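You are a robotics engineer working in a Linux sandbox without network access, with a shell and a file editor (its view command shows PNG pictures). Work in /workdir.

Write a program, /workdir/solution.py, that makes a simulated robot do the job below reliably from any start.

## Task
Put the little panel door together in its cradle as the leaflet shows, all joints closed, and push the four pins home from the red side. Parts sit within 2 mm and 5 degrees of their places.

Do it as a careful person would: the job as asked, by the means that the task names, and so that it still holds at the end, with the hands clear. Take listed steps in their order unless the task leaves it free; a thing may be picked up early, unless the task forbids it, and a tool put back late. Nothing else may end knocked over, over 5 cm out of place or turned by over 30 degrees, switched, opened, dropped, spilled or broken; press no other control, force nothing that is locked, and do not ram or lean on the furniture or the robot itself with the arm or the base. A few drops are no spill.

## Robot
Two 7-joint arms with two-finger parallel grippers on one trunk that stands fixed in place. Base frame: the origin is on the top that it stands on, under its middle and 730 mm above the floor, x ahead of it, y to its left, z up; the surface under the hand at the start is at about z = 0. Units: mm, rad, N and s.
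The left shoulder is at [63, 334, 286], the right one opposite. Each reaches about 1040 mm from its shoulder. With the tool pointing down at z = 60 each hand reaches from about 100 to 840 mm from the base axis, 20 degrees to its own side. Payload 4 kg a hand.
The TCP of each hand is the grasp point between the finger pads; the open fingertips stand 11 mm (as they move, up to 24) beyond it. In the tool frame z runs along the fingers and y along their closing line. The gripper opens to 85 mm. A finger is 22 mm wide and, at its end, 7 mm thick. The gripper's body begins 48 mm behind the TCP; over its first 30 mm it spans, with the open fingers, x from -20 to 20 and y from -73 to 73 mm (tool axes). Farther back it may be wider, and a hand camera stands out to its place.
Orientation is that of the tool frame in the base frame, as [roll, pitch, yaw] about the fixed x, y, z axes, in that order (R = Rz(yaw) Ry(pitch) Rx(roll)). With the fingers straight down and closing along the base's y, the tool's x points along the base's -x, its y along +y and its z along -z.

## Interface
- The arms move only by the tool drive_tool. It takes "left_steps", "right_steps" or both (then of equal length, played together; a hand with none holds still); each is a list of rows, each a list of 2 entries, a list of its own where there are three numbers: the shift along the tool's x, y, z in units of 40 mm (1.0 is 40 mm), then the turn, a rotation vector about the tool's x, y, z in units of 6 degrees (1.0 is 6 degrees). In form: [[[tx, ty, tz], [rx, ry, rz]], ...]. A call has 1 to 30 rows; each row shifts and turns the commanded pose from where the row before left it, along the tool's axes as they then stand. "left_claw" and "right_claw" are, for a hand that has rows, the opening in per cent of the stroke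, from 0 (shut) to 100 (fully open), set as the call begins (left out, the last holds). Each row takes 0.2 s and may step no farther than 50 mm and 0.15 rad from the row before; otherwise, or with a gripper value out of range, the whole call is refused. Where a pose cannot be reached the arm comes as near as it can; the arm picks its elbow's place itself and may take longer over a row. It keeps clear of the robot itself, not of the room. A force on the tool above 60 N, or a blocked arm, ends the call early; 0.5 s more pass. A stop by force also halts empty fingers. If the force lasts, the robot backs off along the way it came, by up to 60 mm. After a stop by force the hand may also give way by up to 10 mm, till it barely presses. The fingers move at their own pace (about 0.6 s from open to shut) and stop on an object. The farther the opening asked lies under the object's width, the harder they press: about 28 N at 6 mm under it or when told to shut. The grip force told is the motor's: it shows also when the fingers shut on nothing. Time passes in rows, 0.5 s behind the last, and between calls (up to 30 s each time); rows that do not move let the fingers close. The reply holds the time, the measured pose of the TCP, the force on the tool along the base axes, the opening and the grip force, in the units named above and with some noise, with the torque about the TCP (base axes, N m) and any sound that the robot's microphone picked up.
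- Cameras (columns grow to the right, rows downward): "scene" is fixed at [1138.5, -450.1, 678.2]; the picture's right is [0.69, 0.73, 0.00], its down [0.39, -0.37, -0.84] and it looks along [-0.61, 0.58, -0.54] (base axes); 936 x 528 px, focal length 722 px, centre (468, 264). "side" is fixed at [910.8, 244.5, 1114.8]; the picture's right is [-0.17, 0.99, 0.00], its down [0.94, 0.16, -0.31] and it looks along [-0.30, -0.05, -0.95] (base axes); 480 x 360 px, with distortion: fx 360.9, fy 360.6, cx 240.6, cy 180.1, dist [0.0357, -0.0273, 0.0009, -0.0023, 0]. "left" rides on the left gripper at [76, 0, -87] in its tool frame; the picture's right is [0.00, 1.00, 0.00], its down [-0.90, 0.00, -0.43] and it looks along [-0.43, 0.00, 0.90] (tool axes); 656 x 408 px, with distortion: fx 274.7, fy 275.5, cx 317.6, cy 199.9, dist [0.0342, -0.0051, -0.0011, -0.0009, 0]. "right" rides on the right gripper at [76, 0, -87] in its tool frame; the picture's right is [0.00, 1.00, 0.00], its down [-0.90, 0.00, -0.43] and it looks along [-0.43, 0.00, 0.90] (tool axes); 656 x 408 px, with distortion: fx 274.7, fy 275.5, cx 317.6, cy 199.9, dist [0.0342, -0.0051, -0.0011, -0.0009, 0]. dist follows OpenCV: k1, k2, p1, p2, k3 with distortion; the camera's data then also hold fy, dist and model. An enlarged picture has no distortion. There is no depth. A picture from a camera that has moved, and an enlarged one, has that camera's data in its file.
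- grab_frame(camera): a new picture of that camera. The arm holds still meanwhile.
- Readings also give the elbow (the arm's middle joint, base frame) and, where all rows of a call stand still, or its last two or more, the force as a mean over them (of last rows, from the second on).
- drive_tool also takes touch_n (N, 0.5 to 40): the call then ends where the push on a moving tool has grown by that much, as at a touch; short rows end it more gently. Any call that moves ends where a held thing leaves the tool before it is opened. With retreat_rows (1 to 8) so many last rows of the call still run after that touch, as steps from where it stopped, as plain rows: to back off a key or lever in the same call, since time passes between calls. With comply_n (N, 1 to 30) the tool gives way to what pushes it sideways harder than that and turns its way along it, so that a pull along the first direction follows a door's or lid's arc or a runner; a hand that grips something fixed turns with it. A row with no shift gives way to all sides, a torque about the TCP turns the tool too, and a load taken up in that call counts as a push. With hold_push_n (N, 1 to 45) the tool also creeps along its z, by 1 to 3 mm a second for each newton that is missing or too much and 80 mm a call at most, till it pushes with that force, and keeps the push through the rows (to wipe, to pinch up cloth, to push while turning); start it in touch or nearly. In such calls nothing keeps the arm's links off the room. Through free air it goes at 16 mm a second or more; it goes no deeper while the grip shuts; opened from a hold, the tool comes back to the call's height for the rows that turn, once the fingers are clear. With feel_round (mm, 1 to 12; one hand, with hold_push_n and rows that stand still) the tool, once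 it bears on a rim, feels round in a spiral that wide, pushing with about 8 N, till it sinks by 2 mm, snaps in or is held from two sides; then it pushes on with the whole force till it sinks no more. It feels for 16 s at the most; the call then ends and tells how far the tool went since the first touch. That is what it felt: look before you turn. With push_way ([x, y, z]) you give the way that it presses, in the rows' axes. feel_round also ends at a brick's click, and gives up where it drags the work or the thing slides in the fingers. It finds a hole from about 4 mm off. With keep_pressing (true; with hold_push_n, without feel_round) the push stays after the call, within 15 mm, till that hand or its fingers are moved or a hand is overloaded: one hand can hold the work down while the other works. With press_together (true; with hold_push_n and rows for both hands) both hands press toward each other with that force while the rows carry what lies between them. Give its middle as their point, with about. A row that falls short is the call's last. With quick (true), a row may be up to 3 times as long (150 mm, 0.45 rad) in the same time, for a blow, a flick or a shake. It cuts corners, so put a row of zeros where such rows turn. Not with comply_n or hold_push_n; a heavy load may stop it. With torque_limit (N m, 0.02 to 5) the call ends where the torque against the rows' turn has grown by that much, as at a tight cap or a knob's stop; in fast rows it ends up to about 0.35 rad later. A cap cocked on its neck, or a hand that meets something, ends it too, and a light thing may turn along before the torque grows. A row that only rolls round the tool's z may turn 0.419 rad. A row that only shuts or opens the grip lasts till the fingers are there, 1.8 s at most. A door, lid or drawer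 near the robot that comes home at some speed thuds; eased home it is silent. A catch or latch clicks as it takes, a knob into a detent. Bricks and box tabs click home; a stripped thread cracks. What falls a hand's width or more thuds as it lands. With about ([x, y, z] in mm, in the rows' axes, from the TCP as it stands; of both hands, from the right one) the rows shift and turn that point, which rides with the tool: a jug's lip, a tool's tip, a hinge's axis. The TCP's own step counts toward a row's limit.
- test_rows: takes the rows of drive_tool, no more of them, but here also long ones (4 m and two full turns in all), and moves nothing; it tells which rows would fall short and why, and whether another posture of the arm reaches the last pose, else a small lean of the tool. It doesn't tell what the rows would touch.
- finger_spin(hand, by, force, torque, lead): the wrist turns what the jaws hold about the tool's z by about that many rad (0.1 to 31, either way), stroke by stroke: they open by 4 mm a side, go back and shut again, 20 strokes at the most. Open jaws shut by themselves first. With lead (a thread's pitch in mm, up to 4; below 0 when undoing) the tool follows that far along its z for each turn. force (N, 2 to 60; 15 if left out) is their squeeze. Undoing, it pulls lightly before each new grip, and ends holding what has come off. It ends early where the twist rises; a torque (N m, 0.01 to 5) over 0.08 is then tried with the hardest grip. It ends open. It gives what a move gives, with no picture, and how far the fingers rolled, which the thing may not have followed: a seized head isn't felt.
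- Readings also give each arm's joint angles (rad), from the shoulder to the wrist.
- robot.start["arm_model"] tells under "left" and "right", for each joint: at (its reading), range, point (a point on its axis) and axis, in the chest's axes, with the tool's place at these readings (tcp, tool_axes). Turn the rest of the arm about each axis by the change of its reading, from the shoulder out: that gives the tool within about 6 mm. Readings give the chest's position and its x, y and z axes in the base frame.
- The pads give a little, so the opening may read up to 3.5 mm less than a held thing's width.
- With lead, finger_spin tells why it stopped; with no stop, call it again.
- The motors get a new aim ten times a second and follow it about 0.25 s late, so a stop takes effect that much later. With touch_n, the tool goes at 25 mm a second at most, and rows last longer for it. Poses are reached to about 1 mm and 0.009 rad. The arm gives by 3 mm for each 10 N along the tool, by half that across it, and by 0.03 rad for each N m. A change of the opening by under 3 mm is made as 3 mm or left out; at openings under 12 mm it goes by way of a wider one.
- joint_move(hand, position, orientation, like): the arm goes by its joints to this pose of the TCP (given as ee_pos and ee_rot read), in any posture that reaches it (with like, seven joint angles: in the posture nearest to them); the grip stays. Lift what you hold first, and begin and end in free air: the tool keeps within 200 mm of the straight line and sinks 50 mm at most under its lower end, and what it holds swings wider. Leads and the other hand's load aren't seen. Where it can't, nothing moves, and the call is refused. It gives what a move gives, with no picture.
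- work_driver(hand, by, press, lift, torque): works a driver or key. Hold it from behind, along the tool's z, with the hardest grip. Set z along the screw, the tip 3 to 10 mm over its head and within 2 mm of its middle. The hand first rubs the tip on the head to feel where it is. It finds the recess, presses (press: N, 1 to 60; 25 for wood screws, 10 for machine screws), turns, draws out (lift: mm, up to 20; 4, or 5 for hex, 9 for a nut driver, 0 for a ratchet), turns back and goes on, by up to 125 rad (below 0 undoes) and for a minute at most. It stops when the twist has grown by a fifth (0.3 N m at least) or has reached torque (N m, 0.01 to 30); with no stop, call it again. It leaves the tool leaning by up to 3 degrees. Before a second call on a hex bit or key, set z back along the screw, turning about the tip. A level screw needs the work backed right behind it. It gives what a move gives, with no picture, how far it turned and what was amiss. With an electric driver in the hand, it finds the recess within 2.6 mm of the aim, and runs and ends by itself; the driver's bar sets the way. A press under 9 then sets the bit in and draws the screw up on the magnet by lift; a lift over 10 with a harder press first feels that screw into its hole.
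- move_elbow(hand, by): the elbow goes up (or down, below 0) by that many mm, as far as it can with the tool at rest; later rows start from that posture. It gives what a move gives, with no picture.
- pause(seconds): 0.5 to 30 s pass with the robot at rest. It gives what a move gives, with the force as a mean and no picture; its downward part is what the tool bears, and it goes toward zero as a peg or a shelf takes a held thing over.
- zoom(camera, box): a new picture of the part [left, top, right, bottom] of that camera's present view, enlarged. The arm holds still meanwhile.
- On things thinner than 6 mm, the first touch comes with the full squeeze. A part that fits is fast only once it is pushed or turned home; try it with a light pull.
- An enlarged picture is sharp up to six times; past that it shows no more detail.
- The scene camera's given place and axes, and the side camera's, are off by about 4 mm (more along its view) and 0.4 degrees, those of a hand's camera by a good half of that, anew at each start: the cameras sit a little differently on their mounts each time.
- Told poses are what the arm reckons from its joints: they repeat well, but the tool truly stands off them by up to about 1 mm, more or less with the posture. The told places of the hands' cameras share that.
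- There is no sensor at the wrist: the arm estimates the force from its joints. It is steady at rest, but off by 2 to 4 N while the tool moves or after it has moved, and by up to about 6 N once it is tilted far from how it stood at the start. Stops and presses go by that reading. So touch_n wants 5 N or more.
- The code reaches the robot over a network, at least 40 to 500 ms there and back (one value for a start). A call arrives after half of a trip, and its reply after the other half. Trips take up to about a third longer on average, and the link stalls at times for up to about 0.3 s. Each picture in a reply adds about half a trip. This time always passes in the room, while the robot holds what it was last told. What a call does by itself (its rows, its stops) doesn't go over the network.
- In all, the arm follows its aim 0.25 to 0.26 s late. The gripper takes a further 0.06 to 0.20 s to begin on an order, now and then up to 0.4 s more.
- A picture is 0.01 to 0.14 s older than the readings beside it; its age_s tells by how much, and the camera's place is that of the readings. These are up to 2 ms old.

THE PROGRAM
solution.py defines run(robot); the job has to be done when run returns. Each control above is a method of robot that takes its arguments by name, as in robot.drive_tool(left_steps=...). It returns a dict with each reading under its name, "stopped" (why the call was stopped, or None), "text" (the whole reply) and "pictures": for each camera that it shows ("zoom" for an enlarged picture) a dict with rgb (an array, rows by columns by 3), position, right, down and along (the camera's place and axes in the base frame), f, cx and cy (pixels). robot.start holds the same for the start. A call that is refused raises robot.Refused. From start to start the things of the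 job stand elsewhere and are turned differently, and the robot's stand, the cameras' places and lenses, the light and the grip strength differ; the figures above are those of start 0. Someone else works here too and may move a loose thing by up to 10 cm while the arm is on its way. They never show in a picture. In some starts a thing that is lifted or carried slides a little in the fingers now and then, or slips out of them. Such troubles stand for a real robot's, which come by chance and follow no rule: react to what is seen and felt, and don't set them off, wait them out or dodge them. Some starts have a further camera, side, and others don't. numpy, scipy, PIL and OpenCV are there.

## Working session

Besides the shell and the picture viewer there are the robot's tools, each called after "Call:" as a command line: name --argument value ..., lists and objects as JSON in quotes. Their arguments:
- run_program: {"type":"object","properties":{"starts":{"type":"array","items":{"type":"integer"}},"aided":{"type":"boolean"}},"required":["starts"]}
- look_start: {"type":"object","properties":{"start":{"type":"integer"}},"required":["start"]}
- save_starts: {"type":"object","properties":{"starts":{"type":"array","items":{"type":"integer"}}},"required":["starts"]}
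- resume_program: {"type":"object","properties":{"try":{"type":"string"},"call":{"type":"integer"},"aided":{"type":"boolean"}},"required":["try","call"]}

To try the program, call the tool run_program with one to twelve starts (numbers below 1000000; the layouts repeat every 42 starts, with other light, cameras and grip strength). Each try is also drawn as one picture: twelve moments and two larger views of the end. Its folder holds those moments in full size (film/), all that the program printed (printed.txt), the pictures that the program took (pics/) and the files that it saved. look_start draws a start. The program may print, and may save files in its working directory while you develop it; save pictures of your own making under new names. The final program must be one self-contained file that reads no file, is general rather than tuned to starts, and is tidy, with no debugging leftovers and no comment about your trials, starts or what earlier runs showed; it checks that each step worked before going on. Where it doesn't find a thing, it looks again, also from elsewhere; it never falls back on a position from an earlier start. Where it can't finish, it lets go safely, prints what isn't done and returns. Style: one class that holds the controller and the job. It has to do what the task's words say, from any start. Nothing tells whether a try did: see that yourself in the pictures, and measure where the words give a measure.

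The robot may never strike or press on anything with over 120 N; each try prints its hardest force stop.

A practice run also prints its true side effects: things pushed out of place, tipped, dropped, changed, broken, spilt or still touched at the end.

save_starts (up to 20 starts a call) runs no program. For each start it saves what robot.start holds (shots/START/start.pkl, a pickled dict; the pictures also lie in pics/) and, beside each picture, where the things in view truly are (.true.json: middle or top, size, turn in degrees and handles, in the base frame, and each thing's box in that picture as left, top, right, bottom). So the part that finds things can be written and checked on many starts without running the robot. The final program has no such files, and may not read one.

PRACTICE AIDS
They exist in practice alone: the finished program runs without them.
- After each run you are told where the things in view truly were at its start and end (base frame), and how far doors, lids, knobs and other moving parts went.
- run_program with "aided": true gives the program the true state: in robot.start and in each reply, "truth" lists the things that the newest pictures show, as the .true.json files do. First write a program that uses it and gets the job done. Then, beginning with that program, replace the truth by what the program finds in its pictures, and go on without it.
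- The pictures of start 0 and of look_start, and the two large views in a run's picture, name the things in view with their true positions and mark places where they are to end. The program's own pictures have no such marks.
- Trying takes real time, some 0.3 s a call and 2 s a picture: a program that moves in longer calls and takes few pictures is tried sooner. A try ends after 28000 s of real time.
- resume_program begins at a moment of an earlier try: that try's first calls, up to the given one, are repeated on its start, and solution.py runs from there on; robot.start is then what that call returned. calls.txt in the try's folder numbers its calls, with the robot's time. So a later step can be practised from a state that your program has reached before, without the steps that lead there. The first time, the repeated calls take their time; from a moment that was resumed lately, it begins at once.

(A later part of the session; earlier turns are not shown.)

Call:
run_program --starts '[466927,868032,235452,575178,202607,656458,178081,27134,469973,452785,269123,506606]'

```text
start 466927: the program ran to its end; ended at 1210 s after 657 calls; force stops 0; side effects: none; picture: runs/041_start466927/film.png
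truly, at the start (base frame, mm): door cradle middle [583.0, 179.0, 32.0], turned 111.0 degrees; oak stile middle [563.0, -49.0, 27.0], turned -178.0 degrees; oak stile middle [566.0, -119.0, 27.0], turned -178.0 degrees; drawbore pin middle [435.0, -193.0, 16.0], turned 2.0 degrees; drawbore pin middle [677.0, -236.0, 16.0], turned 92.0 degrees; drawbore pin middle [483.0, -188.0, 16.0], turned 105.0 degrees; drawbore pin middle [408.0, -226.0, 26.0], turned 29.0 degrees; oak end rail middle [547.0, 453.0, 27.0], turned 82.0 degrees; oak centre rail middle [430.0, 427.0, 33.0], turned 57.0 degrees; oak end rail middle [332.0, 548.0, 10.0], turned 86.0 degrees; raised walnut panel middle [662.0, 473.0, 78.0], turned 95.0 degrees; raised walnut panel middle [559.0, 543.0, 78.0], turned 95.0 degrees; door leaflet middle [254.0, 221.0, 133.0], turned 85.0 degrees; stile and pin board middle [566.0, -134.0, 18.0], turned 92.0 degrees; rail and panel board middle [558.0, 503.0, 25.0], turned 95.0 degrees
truly, at the end (base frame, mm): door cradle middle [582.0, 179.0, 32.0], turned 111.0 degrees; oak stile middle [582.0, 179.0, 57.0], turned -69.0 degrees; oak stile middle [582.0, 179.0, 211.0], turned -69.0 degrees; drawbore pin middle [634.0, 73.0, 63.0], turned 111.0 degrees; drawbore pin middle [551.0, 293.0, 205.0], turned 110.0 degrees; drawbore pin middle [634.0, 74.0, 205.0], turned 111.0 degrees; drawbore pin middle [551.0, 292.0, 63.0], turned 111.0 degrees; oak end rail middle [541.0, 288.0, 134.0], turned -70.0 degrees; oak centre rail middle [582.0, 179.0, 134.0], turned 110.0 degrees; oak end rail middle [623.0, 70.0, 134.0], turned 111.0 degrees; raised walnut panel middle [561.0, 234.0, 134.0], turned 110.0 degrees; raised walnut panel middle [603.0,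 125.0, 134.0], turned -70.0 degrees; black star knob middle [415.0, -605.0, 14.0], turned -90.0 degrees; new featherboard middle [316.0, -505.0, 7.0], turned 176.0 degrees; rail and panel board middle [558.0, 503.0, 25.0], turned 95.0 degrees
The door is assembled and pinned.

start 868032: the program ran to its end; ended at 1069 s after 630 calls; force stops 0; side effects: none; picture: runs/041_start868032/film.png
truly, at the start (base frame, mm): door cradle middle [567.0, 235.0, 32.0], turned 151.0 degrees; oak stile middle [535.0, 5.0, 27.0], turned -178.0 degrees; oak stile middle [538.0, -65.0, 27.0], turned -178.0 degrees; drawbore pin middle [406.0, -148.0, 17.0], turned 155.0 degrees; drawbore pin middle [703.0, -133.0, 26.0], turned -125.0 degrees; drawbore pin middle [693.0, 35.0, 26.0], turned 47.0 degrees; drawbore pin middle [679.0, -212.0, 11.0], turned 146.0 degrees; oak end rail middle [384.0, 596.0, 16.0], turned 137.0 degrees; oak centre rail middle [399.0, 670.0, 15.0], turned -52.0 degrees; oak end rail middle [580.0, 643.0, 18.0], turned -101.0 degrees; raised walnut panel middle [650.0, 487.0, 78.0], turned 88.0 degrees; raised walnut panel middle [557.0, 570.0, 78.0], turned 88.0 degrees; orange featherboard middle [316.0, -360.0, 7.0], turned -179.0 degrees; new featherboard middle [316.0, -455.0, 7.0], turned 176.0 degrees; black star knob middle [415.0, -555.0, 14.0], turned -90.0 degrees; rail and panel board middle [551.0, 530.0, 25.0], turned 88.0 degrees
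truly, at the end (base frame, mm): door cradle middle [567.0, 235.0, 32.0], turned 152.0 degrees; oak stile middle [567.0, 235.0, 57.0], turned -29.0 degrees; oak stile middle [567.0, 235.0, 211.0], turned -29.0 degrees; drawbore pin middle [675.0, 188.0, 205.0], turned 151.0 degrees; drawbore pin middle [470.0, 301.0, 63.0], turned -29.0 degrees; drawbore pin middle [676.0, 189.0, 63.0], turned -42.0 degrees; drawbore pin middle [470.0, 300.0, 205.0], turned -29.0 degrees; oak end rail middle [670.0, 179.0, 134.0], turned 151.0 degrees; oak centre rail middle [567.0, 235.0, 134.0], turned 151.0 degrees; oak end rail middle [464.0, 291.0, 134.0], turned -29.0 degrees; raised walnut panel middle [516.0, 263.0, 134.0], turned 152.0 degrees; raised walnut panel middle [619.0, 207.0, 134.0], turned 151.0 degrees; black star knob middle [415.0, -555.0, 14.0], turned -90.0 degrees; rail and panel board middle [551.0, 530.0, 25.0], turned 88.0 degrees; new featherboard middle [316.0, -455.0, 7.0], turned 176.0 degrees
The door is assembled and pinned.

start 235452: the program ran to its end; ended at 1052 s after 580 calls; force stops 0; side effects: none; picture: runs/041_start235452/film.png
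truly, at the start (base frame, mm): door cradle middle [544.0, 364.0, 32.0], turned 180.0 degrees; oak stile middle [548.0, 66.0, 27.0], turned -180.0 degrees; oak stile middle [549.0, -4.0, 27.0], turned -180.0 degrees; drawbore pin middle [404.0, -58.0, 17.0], turned -30.0 degrees; drawbore pin middle [542.0, -129.0, 16.0], turned -69.0 degrees; drawbore pin middle [661.0, -45.0, 16.0], turned 66.0 degrees; drawbore pin middle [425.0, -134.0, 16.0], turned -28.0 degrees; oak end rail middle [416.0, 605.0, 32.0], turned -55.0 degrees; oak centre rail middle [350.0, 524.0, 10.0], turned -89.0 degrees; oak end rail middle [591.0, 518.0, 18.0], turned 95.0 degrees; raised walnut panel middle [659.0, 593.0, 78.0], turned 99.0 degrees; raised walnut panel middle [553.0, 657.0, 78.0], turned 99.0 degrees; orange featherboard middle [316.0, -310.0, 7.0], turned -179.0 degrees; black star knob middle [415.0, -505.0, 14.0], turned -90.0 degrees; new featherboard middle [316.0, -405.0, 7.0], turned 176.0 degrees; door leaflet middle [257.0, 215.0, 133.0], turned 94.0 degrees
truly, at the end (base frame, mm): door cradle middle [544.0, 364.0, 32.0], turned 180.0 degrees; oak stile middle [544.0, 364.0, 57.0], turned 0.0 degrees; oak stile middle [544.0, 364.0, 211.0], turned 0.0 degrees; drawbore pin middle [427.0, 376.0, 63.0], turned 179.0 degrees; drawbore pin middle [661.0, 374.0, 63.0], turned -179.0 degrees; drawbore pin middle [661.0, 374.0, 205.0], turned -178.0 degrees; drawbore pin middle [427.0, 376.0, 205.0], turned 180.0 degrees; oak end rail middle [427.0, 365.0, 134.0], turned -1.0 degrees; oak centre rail middle [544.0, 364.0, 134.0], turned -1.0 degrees; oak end rail middle [661.0, 363.0, 134.0], turned 179.0 degrees; raised walnut panel middle [602.0, 363.0,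 134.0], turned 179.0 degrees; raised walnut panel middle [485.0, 364.0, 134.0], turned 179.0 degrees; black star knob middle [415.0, -505.0, 14.0], turned -90.0 degrees; rail and panel board middle [553.0, 617.0, 25.0], turned 99.0 degrees
The door is assembled and pinned.

start 575178: the program ran to its end; ended at 1148 s after 600 calls; force stops 0; side effects: none; picture: runs/041_start575178/film.png
truly, at the start (base frame, mm): door cradle middle [530.0, 206.0, 32.0], turned -4.0 degrees; oak stile middle [581.0, -37.0, 27.0], turned -169.0 degrees; oak stile middle [557.0, -118.0, 27.0], turned -177.0 degrees; drawbore pin middle [670.0, -251.0, 17.0], turned 132.0 degrees; drawbore pin middle [504.0, -326.0, 7.0], turned 180.0 degrees; drawbore pin middle [657.0, -178.0, 16.0], turned 89.0 degrees; drawbore pin middle [526.0, -181.0, 16.0], turned -118.0 degrees; oak end rail middle [691.0, 537.0, 18.0], turned 0.0 degrees; oak centre rail middle [581.0, 619.0, 17.0], turned -125.0 degrees; oak end rail middle [498.0, 606.0, 21.0], turned 177.0 degrees; raised walnut panel middle [644.0, 438.0, 78.0], turned 85.0 degrees; raised walnut panel middle [557.0, 526.0, 78.0], turned 85.0 degrees; door leaflet middle [259.0, 196.0, 133.0], turned 89.0 degrees; rail and panel board middle [548.0, 487.0, 25.0], turned 85.0 degrees; stile and pin board middle [557.0, -133.0, 18.0], turned 93.0 degrees
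truly, at the end (base frame, mm): door cradle middle [530.0, 206.0, 32.0], turned -4.0 degrees; oak stile middle [530.0, 206.0, 57.0], turned -4.0 degrees; oak stile middle [531.0, 206.0, 211.0], turned -4.0 degrees; drawbore pin middle [413.0, 204.0, 205.0], turned -4.0 degrees; drawbore pin middle [646.0, 186.0, 63.0], turned -5.0 degrees; drawbore pin middle [646.0, 187.0, 205.0], turned -4.0 degrees; drawbore pin middle [413.0, 203.0, 63.0], turned -3.0 degrees; oak end rail middle [414.0, 215.0, 134.0], turned -4.0 degrees; oak centre rail middle [530.0, 206.0, 134.0], turned -4.0 degrees; oak end rail middle [647.0, 198.0, 134.0], turned 176.0 degrees; raised walnut panel middle [589.0, 202.0, 134.0], turned 176.0 degrees; raised walnut panel middle [471.0, 210.0, 134.0], turned 176.0 degrees; black star knob middle [415.0, -605.0, 14.0], turned -90.0 degrees; new featherboard middle [316.0, -505.0, 7.0], turned 176.0 degrees; rail and panel board middle [548.0, 487.0, 25.0], turned 85.0 degrees
The door is assembled and pinned.

start 202607: the program ran to its end; ended at 1128 s after 633 calls; force stops 0; side effects: none; picture: runs/041_start202607/film.png
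truly, at the start (base frame, mm): door cradle middle [510.0, 180.0, 32.0], turned 90.0 degrees; oak stile middle [587.0, -42.0, 27.0], turned -172.0 degrees; oak stile middle [546.0, -113.0, 27.0], turned -178.0 degrees; drawbore pin middle [584.0, -162.0, 16.0], turned 140.0 degrees; drawbore pin middle [644.0, -142.0, 16.0], turned -37.0 degrees; drawbore pin middle [550.0, -170.0, 16.0], turned 120.0 degrees; drawbore pin middle [712.0, -128.0, 11.0], turned 79.0 degrees; oak end rail middle [424.0, 381.0, 31.0], turned 58.0 degrees; oak centre rail middle [501.0, 591.0, 18.0], turned 10.0 degrees; oak end rail middle [646.0, 358.0, 18.0], turned 39.0 degrees; raised walnut panel middle [664.0, 441.0, 78.0], turned 91.0 degrees; raised walnut panel middle [567.0, 519.0, 78.0], turned 91.0 degrees; door leaflet middle [253.0, 173.0, 133.0], turned 84.0 degrees; stile and pin board middle [546.0, -128.0, 18.0], turned 92.0 degrees; rail and panel board middle [563.0, 479.0, 25.0], turned 91.0 degrees; orange featherboard middle [316.0, -410.0, 7.0], turned -179.0 degrees
truly, at the end (base frame, mm): door cradle middle [510.0, 180.0, 32.0], turned 90.0 degrees; oak stile middle [510.0, 180.0, 57.0], turned 90.0 degrees; oak stile middle [510.0, 180.0, 211.0], turned 90.0 degrees; drawbore pin middle [521.0, 63.0, 63.0], turned 90.0 degrees; drawbore pin middle [521.0, 297.0, 63.0], turned 89.0 degrees; drawbore pin middle [521.0, 63.0, 205.0], turned -48.0 degrees; drawbore pin middle [521.0, 296.0, 205.0], turned 169.0 degrees; oak end rail middle [510.0, 63.0, 134.0], turned 90.0 degrees; oak centre rail middle [510.0, 180.0, 134.0], turned 90.0 degrees; oak end rail middle [510.0, 296.0, 134.0], turned -90.0 degrees; raised walnut panel middle [510.0, 238.0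, 134.0], turned 90.0 degrees; raised walnut panel middle [509.0, 121.0, 134.0], turned -90.0 degrees; black star knob middle [415.0, -605.0, 14.0], turned -90.0 degrees; new featherboard middle [316.0, -505.0, 7.0], turned 176.0 degrees
The door is assembled and pinned.

start 656458: the simulator could not run this start; take another

start 178081: the program ran to its end; ended at 1184 s after 680 calls; force stops 0; side effects: none; picture: runs/041_start178081/film.png
truly, at the start (base frame, mm): door cradle middle [586.0, 140.0, 32.0], turned -11.0 degrees; oak stile middle [603.0, -55.0, 27.0], turned 176.0 degrees; oak stile middle [559.0, -104.0, 27.0], turned 175.0 degrees; drawbore pin middle [723.0, -122.0, 26.0], turned -171.0 degrees; drawbore pin middle [408.0, -220.0, 16.0], turned -151.0 degrees; drawbore pin middle [564.0, -265.0, 7.0], turned -135.0 degrees; drawbore pin middle [498.0, -287.0, 8.0], turned -67.0 degrees; oak end rail middle [507.0, 366.0, 18.0], turned -11.0 degrees; oak centre rail middle [701.0, 353.0, 18.0], turned 176.0 degrees; oak end rail middle [663.0, 505.0, 21.0], turned 115.0 degrees; raised walnut panel middle [661.0, 401.0, 78.0], turned 83.0 degrees; raised walnut panel middle [576.0, 493.0, 78.0], turned 83.0 degrees; stile and pin board middle [558.0, -119.0, 18.0], turned 85.0 degrees; door leaflet middle [262.0, 191.0, 133.0], turned 89.0 degrees; rail and panel board middle [566.0, 454.0, 25.0], turned 83.0 degrees; orange featherboard middle [316.0, -410.0, 7.0], turned -179.0 degrees
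truly, at the end (base frame, mm): door cradle middle [587.0, 142.0, 32.0], turned -10.0 degrees; oak stile middle [587.0, 142.0, 57.0], turned -10.0 degrees; oak stile middle [586.0, 142.0, 211.0], turned 170.0 degrees; drawbore pin middle [700.0, 111.0, 63.0], turned -11.0 degrees; drawbore pin middle [470.0, 151.0, 63.0], turned -9.0 degrees; drawbore pin middle [469.0, 151.0, 205.0], turned 157.0 degrees; drawbore pin middle [700.0, 111.0, 205.0], turned -8.0 degrees; oak end rail middle [471.0, 162.0, 134.0], turned -10.0 degrees; oak centre rail middle [587.0, 142.0, 134.0], turned 170.0 degrees; oak end rail middle [702.0, 122.0, 134.0], turned 170.0 degrees; raised walnut panel middle [529.0, 152.0, 134.0], turned -10.0 degrees; raised walnut panel middle [644.0, 132.0, 134.0], turned -10.0 degrees; black star knob middle [415.0, -605.0, 14.0], turned -90.0 degrees; new featherboard middle [316.0, -505.0, 7.0], turned 176.0 degrees
The door is assembled and pinned.

start 27134: the program ran to its end; ended at 1968 s after 844 calls; force stops 0; side effects: none; picture: runs/041_start27134/film.png
truly, at the start (base frame, mm): door cradle middle [454.0, 11.0, 32.0], turned -72.0 degrees; oak stile middle [312.0, -151.0, 27.0], turned 131.0 degrees; oak stile middle [259.0, -197.0, 27.0], turned 131.0 degrees; drawbore pin middle [192.0, -221.0, 16.0], turned 40.0 degrees; drawbore pin middle [164.0, -164.0, 16.0], turned 43.0 degrees; drawbore pin middle [161.0, -290.0, 16.0], turned -141.0 degrees; drawbore pin middle [333.0, -120.0, 16.0], turned -128.0 degrees; oak end rail middle [466.0, 345.0, 10.0], turned 28.0 degrees; oak centre rail middle [767.0, 304.0, 18.0], turned 28.0 degrees; oak end rail middle [623.0, 191.0, 18.0], turned -94.0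 degrees; raised walnut panel middle [708.0, 140.0, 78.0], turned 49.0 degrees; raised walnut panel middle [690.0, 263.0, 78.0], turned 49.0 degrees; rail and panel board middle [659.0, 236.0, 25.0], turned 49.0 degrees; door leaflet middle [236.0, 230.0, 133.0], turned 43.0 degrees; stile and pin board middle [247.0, -206.0, 18.0], turned 41.0 degrees
truly, at the end (base frame, mm): door cradle middle [454.0, 12.0, 32.0], turned -73.0 degrees; oak stile middle [455.0, 11.0, 57.0], turned -73.0 degrees; oak stile middle [455.0, 11.0, 211.0], turned 107.0 degrees; drawbore pin middle [410.0, 119.0, 205.0], turned 94.0 degrees; drawbore pin middle [479.0, -104.0, 63.0], turned 11.0 degrees; drawbore pin middle [120.0, -321.0, 7.0], turned -142.0 degrees; drawbore pin middle [409.0, 119.0, 63.0], turned -72.0 degrees; oak end rail middle [490.0, -101.0, 134.0], turned 107.0 degrees; oak centre rail middle [455.0, 11.0, 134.0], turned -72.0 degrees; oak end rail middle [420.0, 123.0, 134.0], turned -73.0 degrees; raised walnut panel middle [473.0, -45.0, 134.0], turned 107.0 degrees; raised walnut panel middle [437.0, 67.0, 134.0], turned 107.0 degrees
Stopped: the second upper pin does not go in. Not done: second upper pin

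start 469973: the program ran to its end; ended at 1126 s after 631 calls; force stops 0; side effects: none; picture: runs/041_start469973/film.png
truly, at the start (base frame, mm): door cradle middle [562.0, 155.0, 32.0], turned 176.0 degrees; oak stile middle [544.0, -25.0, 27.0], turned -174.0 degrees; oak stile middle [551.0, -95.0, 27.0], turned -174.0 degrees; drawbore pin middle [643.0, -144.0, 16.0], turned 110.0 degrees; drawbore pin middle [557.0, -213.0, 17.0], turned 72.0 degrees; drawbore pin middle [535.0, -247.0, 26.0], turned 75.0 degrees; drawbore pin middle [519.0, 9.0, 16.0], turned -94.0 degrees; oak end rail middle [400.0, 391.0, 18.0], turned 164.0 degrees; oak centre rail middle [698.0, 387.0, 18.0], turned 178.0 degrees; oak end rail middle [552.0, 550.0, 18.0], turned 87.0 degrees; raised walnut panel middle [651.0, 396.0, 78.0], turned 95.0 degrees; raised walnut panel middle [549.0, 467.0, 78.0], turned 95.0 degrees; rail and panel board middle [548.0, 426.0, 25.0], turned 95.0 degrees; stile and pin board middle [552.0, -110.0, 18.0], turned 96.0 degrees; door leaflet middle [253.0, 202.0, 133.0], turned 89.0 degrees
truly, at the end (base frame, mm): door cradle middle [562.0, 154.0, 32.0], turned 176.0 degrees; oak stile middle [562.0, 154.0, 57.0], turned -4.0 degrees; oak stile middle [562.0, 154.0, 211.0], turned -4.0 degrees; drawbore pin middle [446.0, 173.0, 205.0], turned 176.0 degrees; drawbore pin middle [680.0, 157.0, 205.0], turned 176.0 degrees; drawbore pin middle [679.0, 157.0, 63.0], turned 175.0 degrees; drawbore pin middle [446.0, 174.0, 63.0], turned 179.0 degrees; oak end rail middle [445.0, 162.0, 134.0], turned -4.0 degrees; oak centre rail middle [562.0, 154.0, 134.0], turned -4.0 degrees; oak end rail middle [679.0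, 146.0, 134.0], turned 176.0 degrees; raised walnut panel middle [504.0, 158.0, 134.0], turned -4.0 degrees; raised walnut panel middle [620.0, 150.0, 134.0], turned 176.0 degrees; black star knob middle [415.0, -605.0, 14.0], turned -90.0 degrees; new featherboard middle [316.0, -505.0, 7.0], turned 176.0 degrees
The door is assembled and pinned.

start 452785: the program ran to its end; ended at 1362 s after 605 calls; force stops 0; side effects: none; picture: runs/041_start452785/film.png
truly, at the start (base frame, mm): door cradle middle [589.0, 199.0, 32.0], turned -180.0 degrees; oak stile middle [537.0, 0.0, 27.0], turned 177.0 degrees; oak stile middle [561.0, -111.0, 27.0], turned 176.0 degrees; drawbore pin middle [365.0, -54.0, 8.0], turned -14.0 degrees; drawbore pin middle [715.0, -247.0, 26.0], turned -29.0 degrees; drawbore pin middle [498.0, -61.0, 17.0], turned -24.0 degrees; drawbore pin middle [562.0, -322.0, 7.0], turned -172.0 degrees; oak end rail middle [623.0, 606.0, 18.0], turned -73.0 degrees; oak centre rail middle [541.0, 464.0, 18.0], turned -44.0 degrees; oak end rail middle [669.0, 523.0, 18.0], turned 178.0 degrees; raised walnut panel middle [622.0, 505.0, 78.0], turned 91.0 degrees; raised walnut panel middle [526.0, 584.0, 78.0], turned 91.0 degrees; door leaflet middle [267.0, 160.0, 133.0], turned 90.0 degrees; stile and pin board middle [560.0, -126.0, 18.0], turned 86.0 degrees
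truly, at the end (base frame, mm): door cradle middle [589.0, 199.0, 32.0], turned -180.0 degrees; oak stile middle [589.0, 199.0, 57.0], turned 0.0 degrees; oak stile middle [590.0, 199.0, 211.0], turned 0.0 degrees; drawbore pin middle [707.0, 210.0, 205.0], turned -145.0 degrees; drawbore pin middle [707.0, 210.0, 63.0], turned -167.0 degrees; drawbore pin middle [473.0, 210.0, 63.0], turned 177.0 degrees; drawbore pin middle [473.0, 210.0, 205.0], turned -18.0 degrees; oak end rail middle [707.0, 199.0, 134.0], turned 180.0 degrees; oak centre rail middle [590.0, 199.0, 134.0], turned 0.0 degrees; oak end rail middle [473.0, 199.0, 134.0], turned 0.0 degrees; raised walnut panel middle [531.0, 199.0, 134.0], turned 180.0 degrees; raised walnut panel middle [648.0, 199.0, 134.0], turned 0.0 degrees; black star knob middle [415.0, -605.0, 14.0], turned -90.0 degrees; new featherboard middle [316.0, -505.0, 7.0], turned 176.0 degrees; rail and panel board middle [521.0, 544.0, 25.0], turned 91.0 degrees
The door is assembled and pinned.

start 269123: the program ran to its end; ended at 1086 s after 606 calls; force stops 0; side effects: none; picture: runs/041_start269123/film.png
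truly, at the start (base frame, mm): door cradle middle [488.0, 120.0, 32.0], turned 45.0 degrees; oak stile middle [361.0, -64.0, 27.0], turned 135.0 degrees; oak stile middle [311.0, -113.0, 27.0], turned 135.0 degrees; drawbore pin middle [207.0, -92.0, 16.0], turned 75.0 degrees; drawbore pin middle [207.0, -221.0, 26.0], turned 171.0 degrees; drawbore pin middle [184.0, -191.0, 26.0], turned -55.0 degrees; drawbore pin middle [380.0, -251.0, 16.0], turned -63.0 degrees; oak end rail middle [714.0, 64.0, 9.0], turned -178.0 degrees; oak centre rail middle [706.0, 494.0, 17.0], turned 109.0 degrees; oak end rail middle [699.0, 256.0, 27.0], turned 90.0 degrees; raised walnut panel middle [808.0, 209.0, 78.0], turned 49.0 degrees; raised walnut panel middle [789.0, 331.0, 78.0], turned 49.0 degrees; door leaflet middle [292.0, 283.0, 133.0], turned 45.0 degrees; stile and pin board middle [301.0, -124.0, 18.0], turned 45.0 degrees
truly, at the end (base frame, mm): door cradle middle [488.0, 120.0, 32.0], turned 45.0 degrees; oak stile middle [487.0, 120.0, 57.0], turned 45.0 degrees; oak stile middle [487.0, 120.0, 211.0], turned 45.0 degrees; drawbore pin middle [578.0, 195.0, 205.0], turned 44.0 degrees; drawbore pin middle [578.0, 195.0, 63.0], turned 60.0 degrees; drawbore pin middle [413.0, 29.0, 63.0], turned 50.0 degrees; drawbore pin middle [413.0, 29.0, 205.0], turned 41.0 degrees; oak end rail middle [570.0, 203.0, 134.0], turned -134.0 degrees; oak centre rail middle [488.0, 120.0, 134.0], turned -135.0 degrees; oak end rail middle [405.0, 37.0, 134.0], turned 45.0 degrees; raised walnut panel middle [447.0, 79.0, 134.0], turned -135.0 degrees; raised walnut panel middle [529.0, 162.0, 134.0], turned 45.0 degrees
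The door is assembled and pinned.

start 506606: the program ran to its end; ended at 1126 s after 581 calls; force stops 0; side effects: none; picture: runs/041_start506606/film.png
truly, at the start (base frame, mm): door cradle middle [454.0, 11.0, 32.0], turned -72.0 degrees; oak stile middle [312.0, -151.0, 27.0], turned 131.0 degrees; oak stile middle [259.0, -197.0, 27.0], turned 131.0 degrees; drawbore pin middle [192.0, -221.0, 16.0], turned 40.0 degrees; drawbore pin middle [164.0, -164.0, 16.0], turned 43.0 degrees; drawbore pin middle [161.0, -290.0, 16.0], turned -141.0 degrees; drawbore pin middle [333.0, -120.0, 16.0], turned -128.0 degrees; oak end rail middle [466.0, 345.0, 10.0], turned 28.0 degrees; oak centre rail middle [767.0, 304.0, 18.0], turned 28.0 degrees; oak end rail middle [623.0, 191.0, 18.0], turned -94.0 degrees; raised walnut panel middle [708.0, 140.0, 78.0], turned 49.0 degrees; raised walnut panel middle [690.0, 263.0, 78.0], turned 49.0 degrees; door leaflet middle [236.0, 230.0, 133.0], turned 43.0 degrees; stile and pin board middle [247.0, -206.0, 18.0], turned 41.0 degrees; rail and panel board middle [659.0, 236.0, 25.0], turned 49.0 degrees
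truly, at the end (base frame, mm): door cradle middle [454.0, 12.0, 32.0], turned -73.0 degrees; oak stile middle [454.0, 11.0, 57.0], turned -73.0 degrees; oak stile middle [455.0, 12.0, 211.0], turned 107.0 degrees; drawbore pin middle [479.0, -103.0, 205.0], turned -73.0 degrees; drawbore pin middle [409.0, 120.0, 63.0], turned -72.0 degrees; drawbore pin middle [409.0, 120.0, 205.0], turned -72.0 degrees; drawbore pin middle [478.0, -103.0, 63.0], turned -73.0 degrees; oak end rail middle [420.0, 123.0, 134.0], turned -73.0 degrees; oak centre rail middle [455.0, 11.0, 134.0], turned -73.0 degrees; oak end rail middle [489.0, -100.0, 134.0], turned 107.0 degrees; raised walnut panel middle [472.0, -44.0, 134.0], turned 107.0 degrees; raised walnut panel middle [437.0, 66.0, 134.0], turned 107.0 degrees
The door is assembled and pinned.
```

```bash
cd /workdir; ls runs/041_start27134; cat runs/041_start27134/printed.txt | tail; wc -l runs/041_start27134/calls.txt; ls runs/041_start27134/pics | wc -l; ls runs/041_start27134/film; ls runs | tail -15
```

```text
calls.txt
film
film.png
pics
printed.txt
solution.py
Stopped: the second upper pin does not go in. Not done: second upper pin
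844 runs/041_start27134/calls.txt
500
00_0s.png
01_56s.png
02_113s.png
03_200s.png
04_322s.png
05_451s.png
06_695s.png
07_905s.png
08_1118s.png
09_1395s.png
10_1631s.png
11_1968s.png
039_start629388
039_start647251
039_start652748
039_start772561
041_start178081
041_start202607
041_start235452
041_start269123
041_start27134
041_start452785
041_start466927
041_start469973
041_start506606
041_start575178
041_start868032
```

View /workdir/runs/041_start27134/film.png

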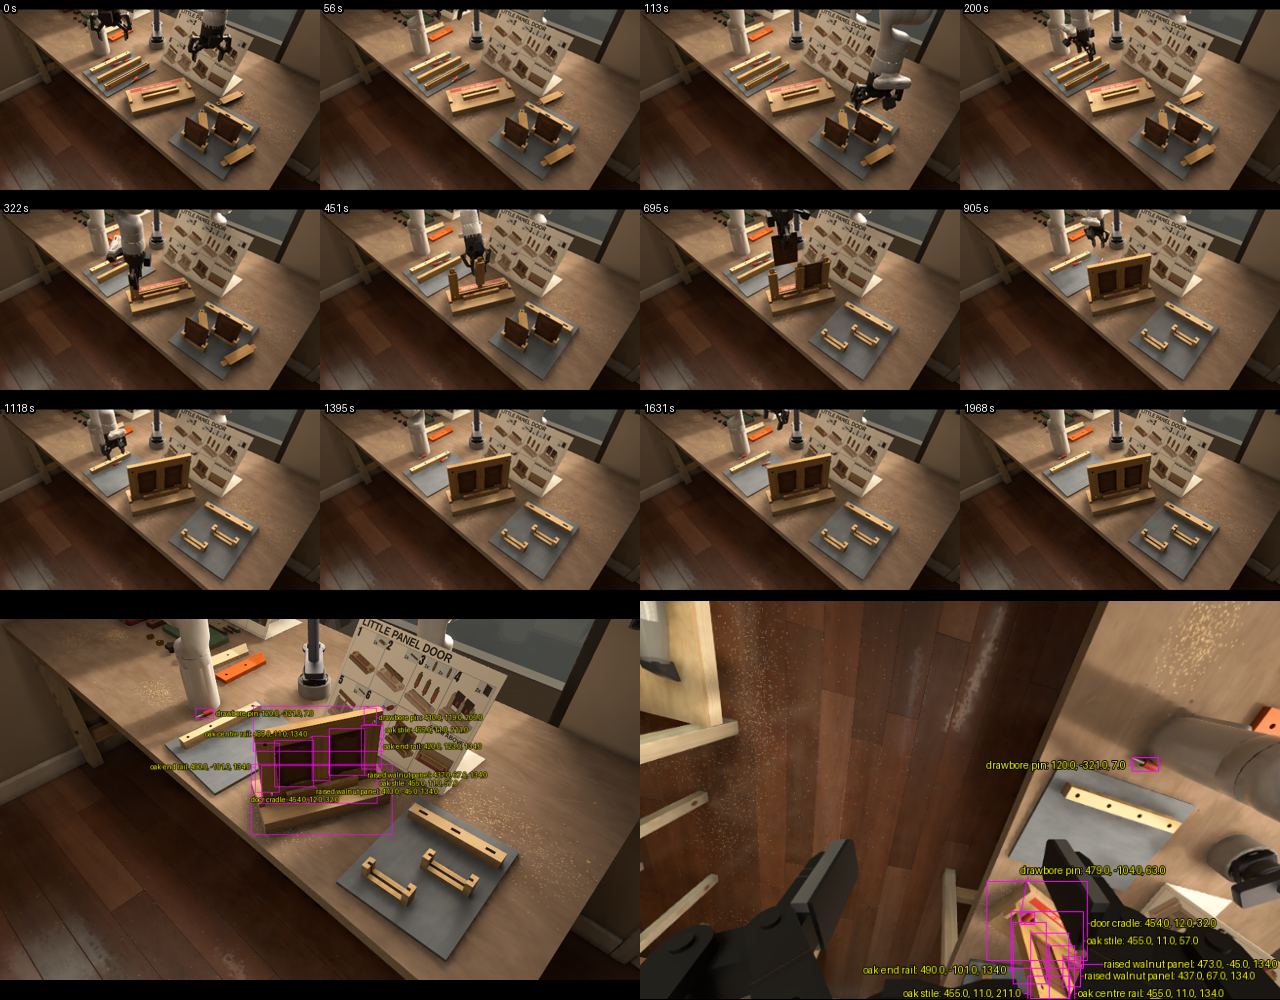

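```bash
cd /workdir; head -c 1500 runs/041_start27134/calls.txt; echo; awk '{print substr($0,1,170)}' runs/041_start27134/calls.txt | sed -n 470,844p | awk 'NR%1==0' | cut -c1-120 | head -150
```

```text
1 1.3 s drive_tool
2 2.2 s drive_tool
3 5.0 s joint_move
4 9.7 s joint_move
5 9.9 s zoom
6 12.4 s joint_move
7 12.6 s zoom
8 15.2 s joint_move
9 15.3 s zoom
10 24.2 s joint_move
11 28.1 s joint_move
12 28.4 s zoom
13 32.4 s joint_move
14 32.8 s zoom
15 37.3 s joint_move
16 37.5 s zoom
17 43.8 s joint_move
18 44.0 s zoom
19 51.0 s joint_move
20 51.2 s zoom
21 53.8 s joint_move
22 53.9 s zoom
23 56.0 s joint_move
24 56.2 s zoom
25 61.2 s joint_move
26 61.5 s zoom
27 66.0 s joint_move
28 66.2 s zoom
29 70.0 s joint_move
30 70.2 s zoom
31 72.3 s joint_move
32 72.5 s zoom
33 89.2 s joint_move
34 92.8 s joint_move
35 93.0 s zoom
36 99.5 s joint_move
37 99.7 s zoom
38 106.8 s joint_move
39 106.9 s zoom
40 113.0 s joint_move
41 113.1 s zoom
42 115.4 s joint_move
43 115.6 s zoom
44 118.7 s joint_move
45 118.9 s zoom
46 122.3 s joint_move
47 122.5 s zoom
48 125.4 s joint_move
49 125.6 s zoom
50 128.7 s joint_move
51 128.9 s zoom
52 141.8 s joint_move
53 142.1 s zoom
54 145.2 s joint_move
55 148.2 s joint_move
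56 148.5 s zoom
57 153.8 s joint_move
58 156.0 s joint_move
59 156.2 s zoom
60 159.7 s joint_move
61 164.1 s joint_move
62 168.4 s joint_move
63 169.7 s joint_move
64 169.9 s zoom
65 177.0 s joint_move
66 180.1 s joint_move
67 180.3 s zoom
68 182.3 s joint_move
69 187.7 s joint_move
70 187.9 s zoom
71 193.3 s joint_move
72 194.6 s joint_move
73 194.8 s zoom
74 200.1 s joint_move
75 201.2 s drive_tool
76 201.5 s zoom
77 202.9 s drive_tool
78 205.8 s drive_tool
79 205.9 s zoom
80 20
470 920.3 s drive_tool
471 921.6 s drive_tool
472 923.7 s drive_tool
473 926.9 s joint_move
474 928.2 s drive_tool
475 930.5 s drive_tool
476 934.4 s joint_move
477 937.9 s joint_move
478 939.4 s drive_tool
479 942.1 s joint_move
480 942.3 s zoom
481 944.2 s joint_move
482 944.4 s zoom
483 949.1 s joint_move
484 949.3 s zoom
485 953.6 s joint_move
486 953.8 s zoom
487 960.5 s joint_move
488 960.7 s zoom
489 978.1 s joint_move
490 983.0 s joint_move
491 987.0 s joint_move
492 988.4 s joint_move
493 989.6 s drive_tool
494 989.8 s zoom
495 991.4 s drive_tool
496 994.5 s drive_tool
497 994.7 s zoom
498 995.9 s drive_tool
499 996.9 s drive_tool
500 997.8 s drive_tool
501 1000.9 s drive_tool
502 1002.2 s drive_tool
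503 1004.3 s drive_tool
504 1005.8 s joint_move
505 1018.6 s joint_move
506 1018.8 s zoom
507 1019.2 s zoom
508 1020.5 s drive_tool
509 1021.4 s drive_tool
510 1022.3 s drive_tool
511 1023.2 s drive_tool
512 1026.5 s drive_tool
513 1029.0 s drive_tool
514 1030.1 s drive_tool
515 1032.3 s drive_tool
516 1039.7 s joint_move
517 1041.0 s drive_tool
518 1041.2 s zoom
519 1042.6 s drive_tool
520 1045.7 s drive_tool
521 1045.8 s zoom
522 1047.0 s drive_tool
523 1048.0 s drive_tool
524 1048.9 s drive_tool
525 1052.0 s drive_tool
526 1053.3 s drive_tool
527 1055.4 s drive_tool
528 1059.5 s joint_move
529 1063.4 s joint_move
530 1063.6 s zoom
531 1063.9 s zoom
532 1067.5 s drive_tool
533 1067.7 s zoom
534 1068.0 s zoom
535 1069.8 s drive_tool
536 1070.7 s drive_tool
537 1071.8 s drive_tool
538 1074.9 s drive_tool
539 1075.2 s zoom
540 1075.5 s zoom
541 1078.5 s drive_tool
542 1078.7 s zoom
543 1078.9 s zoom
544 1081.6 s drive_tool
545 1082.9 s drive_tool
546 1083.1 s zoom
547 1083.4 s zoom
548 1088.2 s drive_tool
549 1088.4 s zoom
550 1088.7 s zoom
551 1090.7 s drive_tool
552 1092.8 s drive_tool
553 1093.0 s zoom
554 1093.3 s zoom
555 1111.5 s joint_move
556 1112.8 s drive_tool
557 1113.0 s zoom
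558 1114.7 s drive_tool
559 1117.6 s drive_tool
560 1117.8 s zoom
561 1119.0 s drive_tool
562 1119.8 s drive_tool
563 1120.8 s drive_tool
564 1124.0 s drive_tool
565 1125.6 s drive_tool
566 1127.3 s drive_tool
567 1129.6 s drive_tool
568 1149.4 s joint_move
569 1150.5 s drive_tool
570 1150.7 s zoom
571 1152.1 s drive_tool
572 1155.2 s drive_tool
573 1155.4 s zoom
574 1156.6 s drive_tool
575 1157.5 s drive_tool
576 1158.4 s drive_tool
577 1161.5 s drive_tool
578 1163.3 s drive_tool
579 1165.2 s drive_tool
580 1167.4 s drive_tool
581 1187.2 s joint_move
582 1188.3 s drive_tool
583 1188.5 s zoom
584 1190.0 s drive_tool
585 1193.1 s drive_tool
586 1193.3 s zoom
587 1194.5 s drive_tool
588 1195.4 s drive_tool
589 1196.3 s drive_tool
590 1199.5 s drive_tool
591 1201.3 s drive_tool
592 1203.2 s drive_tool
593 1205.5 s drive_tool
594 1216.2 s joint_move
595 1217.3 s drive_tool
596 1217.5 s zoom
597 1219.1 s drive_tool
598 1222.0 s drive_tool
599 1222.2 s zoom
600 1223.6 s drive_tool
601 1224.5 s drive_tool
602 1225.4 s drive_tool
603 1228.5 s drive_tool
604 1230.0 s drive_tool
605 1231.3 s drive_tool
606 1233.7 s drive_tool
607 1253.5 s joint_move
608 1254.6 s joint_move
609 1255.7 s drive_tool
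610 1255.9 s zoom
611 1257.5 s drive_tool
612 1260.6 s drive_tool
613 1260.8 s zoom
614 1262.6 s drive_tool
615 1263.5 s drive_tool
616 1264.5 s drive_tool
617 1267.6 s drive_tool
618 1269.1 s drive_tool
619 1270.7 s drive_tool
```

```bash
cd /workdir; ls runs/041_start27134/pics | tail -60 | tr '\n' ' '; sed -n 2425,2602p solution.py
```

```text
827_zoom.json 827_zoom.png 829_zoom.json 829_zoom.png 830_zoom.json 830_zoom.png 835_zoom.json 835_zoom.png 836_zoom.json 836_zoom.png 838_zoom.json 838_zoom.png 839_zoom.json 839_zoom.png 841_zoom.json 841_zoom.png 842_zoom.json 842_zoom.png 845_zoom.json 845_zoom.png 846_zoom.json 846_zoom.png 850_zoom.json 850_zoom.png 852_zoom.json 852_zoom.png 856_zoom.json 856_zoom.png 862_zoom.json 862_zoom.png 864_zoom.json 864_zoom.png 866_zoom.json 866_zoom.png 869_zoom.json 869_zoom.png 876_zoom.json 876_zoom.png 882_zoom.json 882_zoom.png 884_zoom.json 884_zoom.png 886_zoom.json 886_zoom.png 890_zoom.json 890_zoom.png 892_zoom.json 892_zoom.png 895_zoom.json 895_zoom.png 897_zoom.json 897_zoom.png 900_zoom.json 900_zoom.png 902_zoom.json 902_zoom.png 904_zoom.json 904_zoom.png 906_zoom.json 906_zoom.png         pressed, part.stuck_in = [], None
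        while not self.seated(chain([hand], self.viewpoints(hand, place)), place, part,
                              (1.3, 2.0) if part.kind != "pin" else (0.7, 0.7 + 0.3 * min(len(pressed), 3))):
            place.part, (proud, (tip_aside, head_aside)) = None, self.offsets(part, place)
            if part.share < DOUBTFUL or part.kind == "pin" and tip_aside > 6:
                self.forget(part)
                return False
            pressed.append(proud.mean())
            if part.kind != "pin" or head_aside > 11 or len(pressed) > 4 + (pressed[0] - pressed[-1]) / 1.5:
                part.stuck_in = place
                return False
            hand = self.press(part, place)
        if family(part.kind) == "rail":
            self.use(hand)
            if self.inspect(hand, part, []):
                place.part, part.stuck_in = None, place
                return False
            part.T = self.stop_at(place).T
        return True

    def review(self, place):
        """Takes a fresh look at a place and secures what is in it; tells whether that is home."""
        if not place.part:
            self.things.append(thing(place.kind, self.stop_at(place).T))
        part = place.part or self.things[-1]
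        for hand in self.viewpoints(self.nearer_hand(self.cradle.T[:3, 3]), place):
            return self.secure(hand, place, part)
        if not place.part:
            self.forget(part)
        return bool(place.part)

    def insert(self, leg):
        """Lines the part up with its place and pushes it home, feeling to either side where it does not go in.

        A pin is felt for along the camera's line of sight, where the picture tells least.
        """
        hand, part, place, lengthwise, pin = leg.hand, leg.part, leg.put.place, 0.0, leg.part.kind == "pin"
        if not self.check_hold(hand, place):
            return False
        for aside in (0, 2, 3.8, -2, 0.5, 5.5) if pin else (0, 0, 1.1, -1.1, 2.2, -2.2):
            self.advance(hand, self.line_up(hand, place, place.depth + 4), 5, 10)
            before = self.cradle.T
            if not (self.gripping(hand) and self.sight(hand, part, place, self.slides(hand, 1.2, 5))
                    and part.share > DOUBTFUL):
                break
            self.slid += max(apart(before, self.cradle.T)[0] - 2, 0)
            if self.slid > SLIDE:
                break
            sight_line = (part.T - self.tool(hand) @ self.mount[hand])[:3, 3] @ self.cradle.T[:3, :3]
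            offset = aside * (unit(sight_line * (1, 0, 1)) if pin else Y) + lengthwise * X
            self.settle(hand, self.line_up(hand, place, place.depth + 4, offset))
            if (self.push_pin if pin else self.push_home)(hand, place, offset):
                self.release(hand)
                return self.secure(hand, place, part)
            if not self.gripping(hand):
                break
            if place is self.steps[0][0]:    # an end that has caught on the cradle's stop stands high
                lengthwise -= np.clip(25 * part.T[2, 0] * (part.T[:3, 0] @ self.cradle.T[:3, 0]), -1, 1)
            self.withdraw(hand, place, 10)
        if self.holding(hand):
            self.withdraw(hand, place, np.linalg.norm(leg.put.out) - place.depth)
        return False

    def withdraw(self, hand, place, clear):
        """Draws the held part straight out till it is that far clear of its way in."""
        stop = self.stop_at(place)
        out = unit(stop.out)
        way = place.depth + clear - (self.held[hand].part.T - stop.T)[:3, 3] @ out
        self.move(hand, shifted(self.tool(hand), max(way, 0) * out), 5)

    # ------------------------------------------------------------ the job

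    def carry_out(self, leg):
        """Does one leg; tells whether it went as planned."""
        hand, put = leg.hand, leg.put
        if not (self.held[hand] or self.take(leg)):
            return False
        if not (self.travel(hand, shifted(put.tool, put.out), put.q) and self.gripping(hand)):
            return False
        if put.aloft:
            self.check_load(hand)
        return put.aloft or (self.insert(leg) if put.place else self.set_down(leg))

    def recover(self, leg):
        """After a leg that went wrong: finds the part again if it has moved or slipped in the hand."""
        part, place = leg.part, leg.put.place
        last_seen = part.T[:3, 3]
        for hand in HANDS:
            if self.held[hand] and not self.gripping(hand):
                self.put_down(hand)
                if place and self.misfit(part, place) < place.depth + ROOMY.hover + 10:
                    self.secure(hand, place, part)
                else:
                    self.forget(part)
        if among(part, self.things):
            self.failed[leg.hand].append(leg.put.tool if self.held[leg.hand] else leg.take.tool)
            return
        if part.stuck_in:
            self.review(part.stuck_in)
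        self.search(last_seen, [family(part.kind)])

    def fill(self, step):
        """Fills the places of one step."""
        tries, self.reviewed = 6 + 4 * len(step), False
        while places := [place for place in step if not place.part]:
            if (tries := tries - 1) < 0 or self.slid > SLIDE:
                raise Stuck("the " + places[0].name + " does not go in")
            legs = self.plan(places) or self.make_room(places)
            failed = next((leg for leg in legs if not self.carry_out(leg)), None)
            if failed:
                self.recover(failed)

    def make_room(self, places):
        """Where no plan is open: puts down what is held, moves a part out of the way, or looks at the parts anew."""
        for hand in HANDS:
            if self.held[hand]:
                self.put_down(hand)
                return []
        for other in (other for place in places for other in self.blockers(place)):
            if legs := self.plan_aside(other, self.takes(other)):
                return legs
        name = family(places[0].kind)
        wanted = [part for part in self.loose_parts() if any(place.kind == part.kind for place in places)]
        wanted.sort(key=lambda part: -part.T[2, 3])
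        for part, other in product(wanted, self.loose_parts()):
            if other is not part and other.kind != "panel" and apart(part.T, other.T)[0] < 250:
                before = self.count_grasps(part)
                self.forget(other)
                freed = self.count_grasps(part) > before
                self.things.append(other)
                if freed and (legs := self.plan_aside(other, self.takes(other))):
                    return legs
        if wanted and name == "panel" and np.isfinite((plan := self.plan_scoop(wanted[0])).cost):
            if self.scoop(wanted[0], plan):
                return []
        elif wanted and self.reviewed:
            self.drag(wanted[0])
        self.reviewed = True
        near = (wanted or [self.boards[name in ("rail", "panel")]])[0].T[:3, 3]
        stuck_in = [part.stuck_in for part in wanted if part.stuck_in]
        self.things = [t for t in self.things if family(t.kind) != name or not among(t, self.loose_parts())]
        lack = self.missing().total()
        for place in stuck_in:
            self.review(place)
        self.search(near, [name])
        if self.missing().total() >= lack and not (name == "pin" and any(map(self.review, places))):
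            raise Stuck("cannot find the " + places[0].name)
        return []

    def assemble(self):
        for _ in range(3):
            for step in self.steps:
                self.fill(step)
            if all([self.review(place) for place in self.steps[-2] + self.steps[-1]]):
                return
        raise Stuck("the pins do not stay home")

    def finish(self):
        """Puts down what the hands still hold and takes them clear."""
        for hand in HANDS:
            if self.held[hand]:
                self.put_down(hand)
        for hand in HANDS:
            self.park(hand)

    def run(self):
        try:
            self.survey()
            self.assemble()
            print("The door is assembled and pinned.")
        except Exception as trouble:
            print(f"Stopped: {trouble}. Not done:",
                  ", ".join(place.name for step in self.steps for place in step if not place.part))
        self.finish()


def run(robot):
    DoorJob(robot).run()
```

```bash
cd /workdir; ls runs/041_start27134/pics/*.png | sed 's/.*\///' | tr '\n' ' ' | tail -c 2400; echo; cat runs/041_start27134/pics/906_zoom.json; sed -n 620,844p runs/041_start27134/calls.txt | awk '{printf "%s:%s%s ", $1, $2, substr($4,1,1)}'
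```

```text
oom.png 219_zoom.png 223_zoom.png 226_zoom.png 237_zoom.png 238_zoom.png 240_zoom.png 241_zoom.png 249_zoom.png 250_zoom.png 253_zoom.png 254_zoom.png 257_zoom.png 261_zoom.png 265_zoom.png 268_zoom.png 278_zoom.png 279_zoom.png 294_zoom.png 297_zoom.png 308_zoom.png 309_zoom.png 311_zoom.png 312_zoom.png 319_zoom.png 320_zoom.png 323_zoom.png 324_zoom.png 328_zoom.png 331_zoom.png 333_zoom.png 336_zoom.png 342_zoom.png 345_zoom.png 352_zoom.png 353_zoom.png 355_zoom.png 356_zoom.png 364_zoom.png 365_zoom.png 368_zoom.png 369_zoom.png 372_zoom.png 375_zoom.png 385_zoom.png 386_zoom.png 388_zoom.png 389_zoom.png 396_zoom.png 397_zoom.png 400_zoom.png 401_zoom.png 403_zoom.png 405_zoom.png 408_zoom.png 411_zoom.png 421_zoom.png 422_zoom.png 424_zoom.png 425_zoom.png 430_zoom.png 431_zoom.png 434_zoom.png 435_zoom.png 438_zoom.png 439_zoom.png 444_zoom.png 447_zoom.png 458_zoom.png 459_zoom.png 461_zoom.png 462_zoom.png 467_zoom.png 468_zoom.png 470_zoom.png 471_zoom.png 473_zoom.png 474_zoom.png 477_zoom.png 478_zoom.png 487_zoom.png 490_zoom.png 499_zoom.png 500_zoom.png 512_zoom.png 515_zoom.png 529_zoom.png 531_zoom.png 533_zoom.png 536_zoom.png 538_zoom.png 544_zoom.png 547_zoom.png 557_zoom.png 558_zoom.png 569_zoom.png 572_zoom.png 582_zoom.png 583_zoom.png 585_zoom.png 586_zoom.png 591_zoom.png 592_zoom.png 594_zoom.png 595_zoom.png 598_zoom.png 599_zoom.png 601_zoom.png 602_zoom.png 605_zoom.png 606_zoom.png 609_zoom.png 613_zoom.png 623_zoom.png 626_zoom.png 637_zoom.png 640_zoom.png 650_zoom.png 653_zoom.png 665_zoom.png 668_zoom.png 679_zoom.png 682_zoom.png 693_zoom.png 696_zoom.png 708_zoom.png 710_zoom.png 714_zoom.png 717_zoom.png 719_zoom.png 721_zoom.png 723_zoom.png 727_zoom.png 732_zoom.png 734_zoom.png 742_zoom.png 744_zoom.png 748_zoom.png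 751_zoom.png 754_zoom.png 762_zoom.png 765_zoom.png 768_zoom.png 771_zoom.png 774_zoom.png 780_zoom.png 783_zoom.png 797_zoom.png 799_zoom.png 804_zoom.png 807_zoom.png 809_zoom.png 815_zoom.png 818_zoom.png 826_zoom.png 827_zoom.png 829_zoom.png 830_zoom.png 835_zoom.png 836_zoom.png 838_zoom.png 839_zoom.png 841_zoom.png 842_zoom.png 845_zoom.png 846_zoom.png 850_zoom.png 852_zoom.png 856_zoom.png 862_zoom.png 864_zoom.png 866_zoom.png 869_zoom.png 876_zoom.png 882_zoom.png 884_zoom.png 886_zoom.png 890_zoom.png 892_zoom.png 895_zoom.png 897_zoom.png 900_zoom.png 902_zoom.png 904_zoom.png 906_zoom.png 
{"position": [282.4, -591.0, 321.8], "right": [-0.68, 0.6633, 0.3125], "down": [0.714, 0.5019, 0.4882], "along": [0.1669, 0.5551, -0.8149], "f": 364.7, "cx": 328.2, "cy": 259.7, "age_s": 0.114}620:1272.8d 621:1280.9j 622:1293.4j 623:1294.5d 624:1294.7z 625:1296.1d 626:1299.2d 627:1299.4z 628:1300.8d 629:1301.7d 630:1302.6d 631:1305.7d 632:1307.2d 633:1309.1d 634:1311.2d 635:1324.3j 636:1325.5d 637:1325.6z 638:1327.2d 639:1330.3d 640:1330.5z 641:1331.8d 642:1332.7d 643:1333.7d 644:1336.8d 645:1338.1d 646:1339.4d 647:1341.1d 648:1343.4d 649:1347.5j 650:1351.1j 651:1355.0j 652:1355.2z 653:1358.7j 654:1358.8z 655:1361.3j 656:1364.4j 657:1365.5j 658:1365.7z 659:1368.1j 660:1373.6j 661:1373.8z 662:1376.7j 663:1376.9z 664:1383.2j 665:1383.4z 666:1386.6j 667:1386.8z 668:1389.7j 669:1391.0j 670:1392.4j 671:1392.7z 672:1395.0j 673:1408.0j 674:1409.4j 675:1409.6z 676:1412.7j 677:1412.9z 678:1441.0d 679:1446.1j 680:1451.1d 681:1455.0d 682:1456.9d 683:1458.6d 684:1461.0j 685:1461.2z 686:1467.6j 687:1467.8z 688:1470.9j 689:1473.3j 690:1473.5z 691:1476.3j 692:1479.1j 693:1479.3z 694:1480.7j 695:1484.2j 696:1484.3z 697:1516.7d 698:1529.5j 699:1534.5d 700:1538.4d 701:1540.3d 702:1541.8d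 703:1544.3j 704:1544.4z 705:1549.7j 706:1549.9z 707:1553.8j 708:1556.2j 709:1556.4z 710:1558.0j 711:1561.8j 712:1562.0z 713:1565.3j 714:1566.7j 715:1566.9z 716:1583.0j 717:1588.1j 718:1592.0j 719:1593.5j 720:1595.0d 721:1595.2z 722:1596.6d 723:1599.5d 724:1599.7z 725:1600.8d 726:1601.7d 727:1602.6d 728:1605.7d 729:1607.5d 730:1609.7d 731:1611.0j 732:1614.2j 733:1615.7d 734:1618.0d 735:1621.2j 736:1624.4j 737:1627.0j 738:1627.2z 739:1629.4j 740:1629.6z 741:1631.4j 742:1634.3j 743:1635.7j 744:1635.8z 745:1637.4j 746:1640.8j 747:1640.9z 748:1645.1j 749:1645.3z 750:1654.3j 751:1658.6j 752:1662.8j 753:1665.8j 754:1666.9d 755:1667.1z 756:1668.7d 757:1671.5d 758:1671.7z 759:1672.9d 760:1673.8d 761:1674.7d 762:1678.0d 763:1679.3d 764:1681.4d 765:1692.6j 766:1692.8z 767:1693.1z 768:1695.5d 769:1695.6z 770:1695.9z 771:1697.5d 772:1698.4d 773:1699.3d 774:1702.7d 775:1702.8z 776:1703.1z 777:1705.9d 778:1706.1z 779:1706.3z 780:1709.3d 781:1709.6z 782:1709.9z 783:1711.8d 784:1713.9d 785:1714.1z 786:1714.4z 787:1734.2j 788:1739.5j 789:1739.7z 790:1743.7j 791:1743.9z 792:1747.0j 793:1750.6j 794:1752.7j 795:1752.8z 796:1767.3j 797:1775.1j 798:1779.5j 799:1784.0j 800:1786.8j 801:1787.0z 802:1791.3j 803:1791.5z 804:1810.1j 805:1810.3z 806:1821.1j 807:1822.5j 808:1822.7z 809:1832.8j 810:1836.1j 811:1839.2j 812:1847.0j 813:1849.4j 814:1849.6z 815:1863.3j 816:1871.1j 817:1875.5j 818:1880.0j 819:1882.9j 820:1883.1z 821:1887.3j 822:1887.6z 823:1895.3j 824:1895.5z 825:1898.7j 826:1902.0j 827:1903.1j 828:1903.3z 829:1907.4j 830:1907.6z 831:1915.2j 832:1919.5j 833:1919.7z 834:1927.6j 835:1927.8z 836:1938.2j 837:1938.4z 838:1952.9j 839:1953.1z 840:1959.1j 841:1959.3z 842:1963.5j 843:1963.7z 844:1968.4j 
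```

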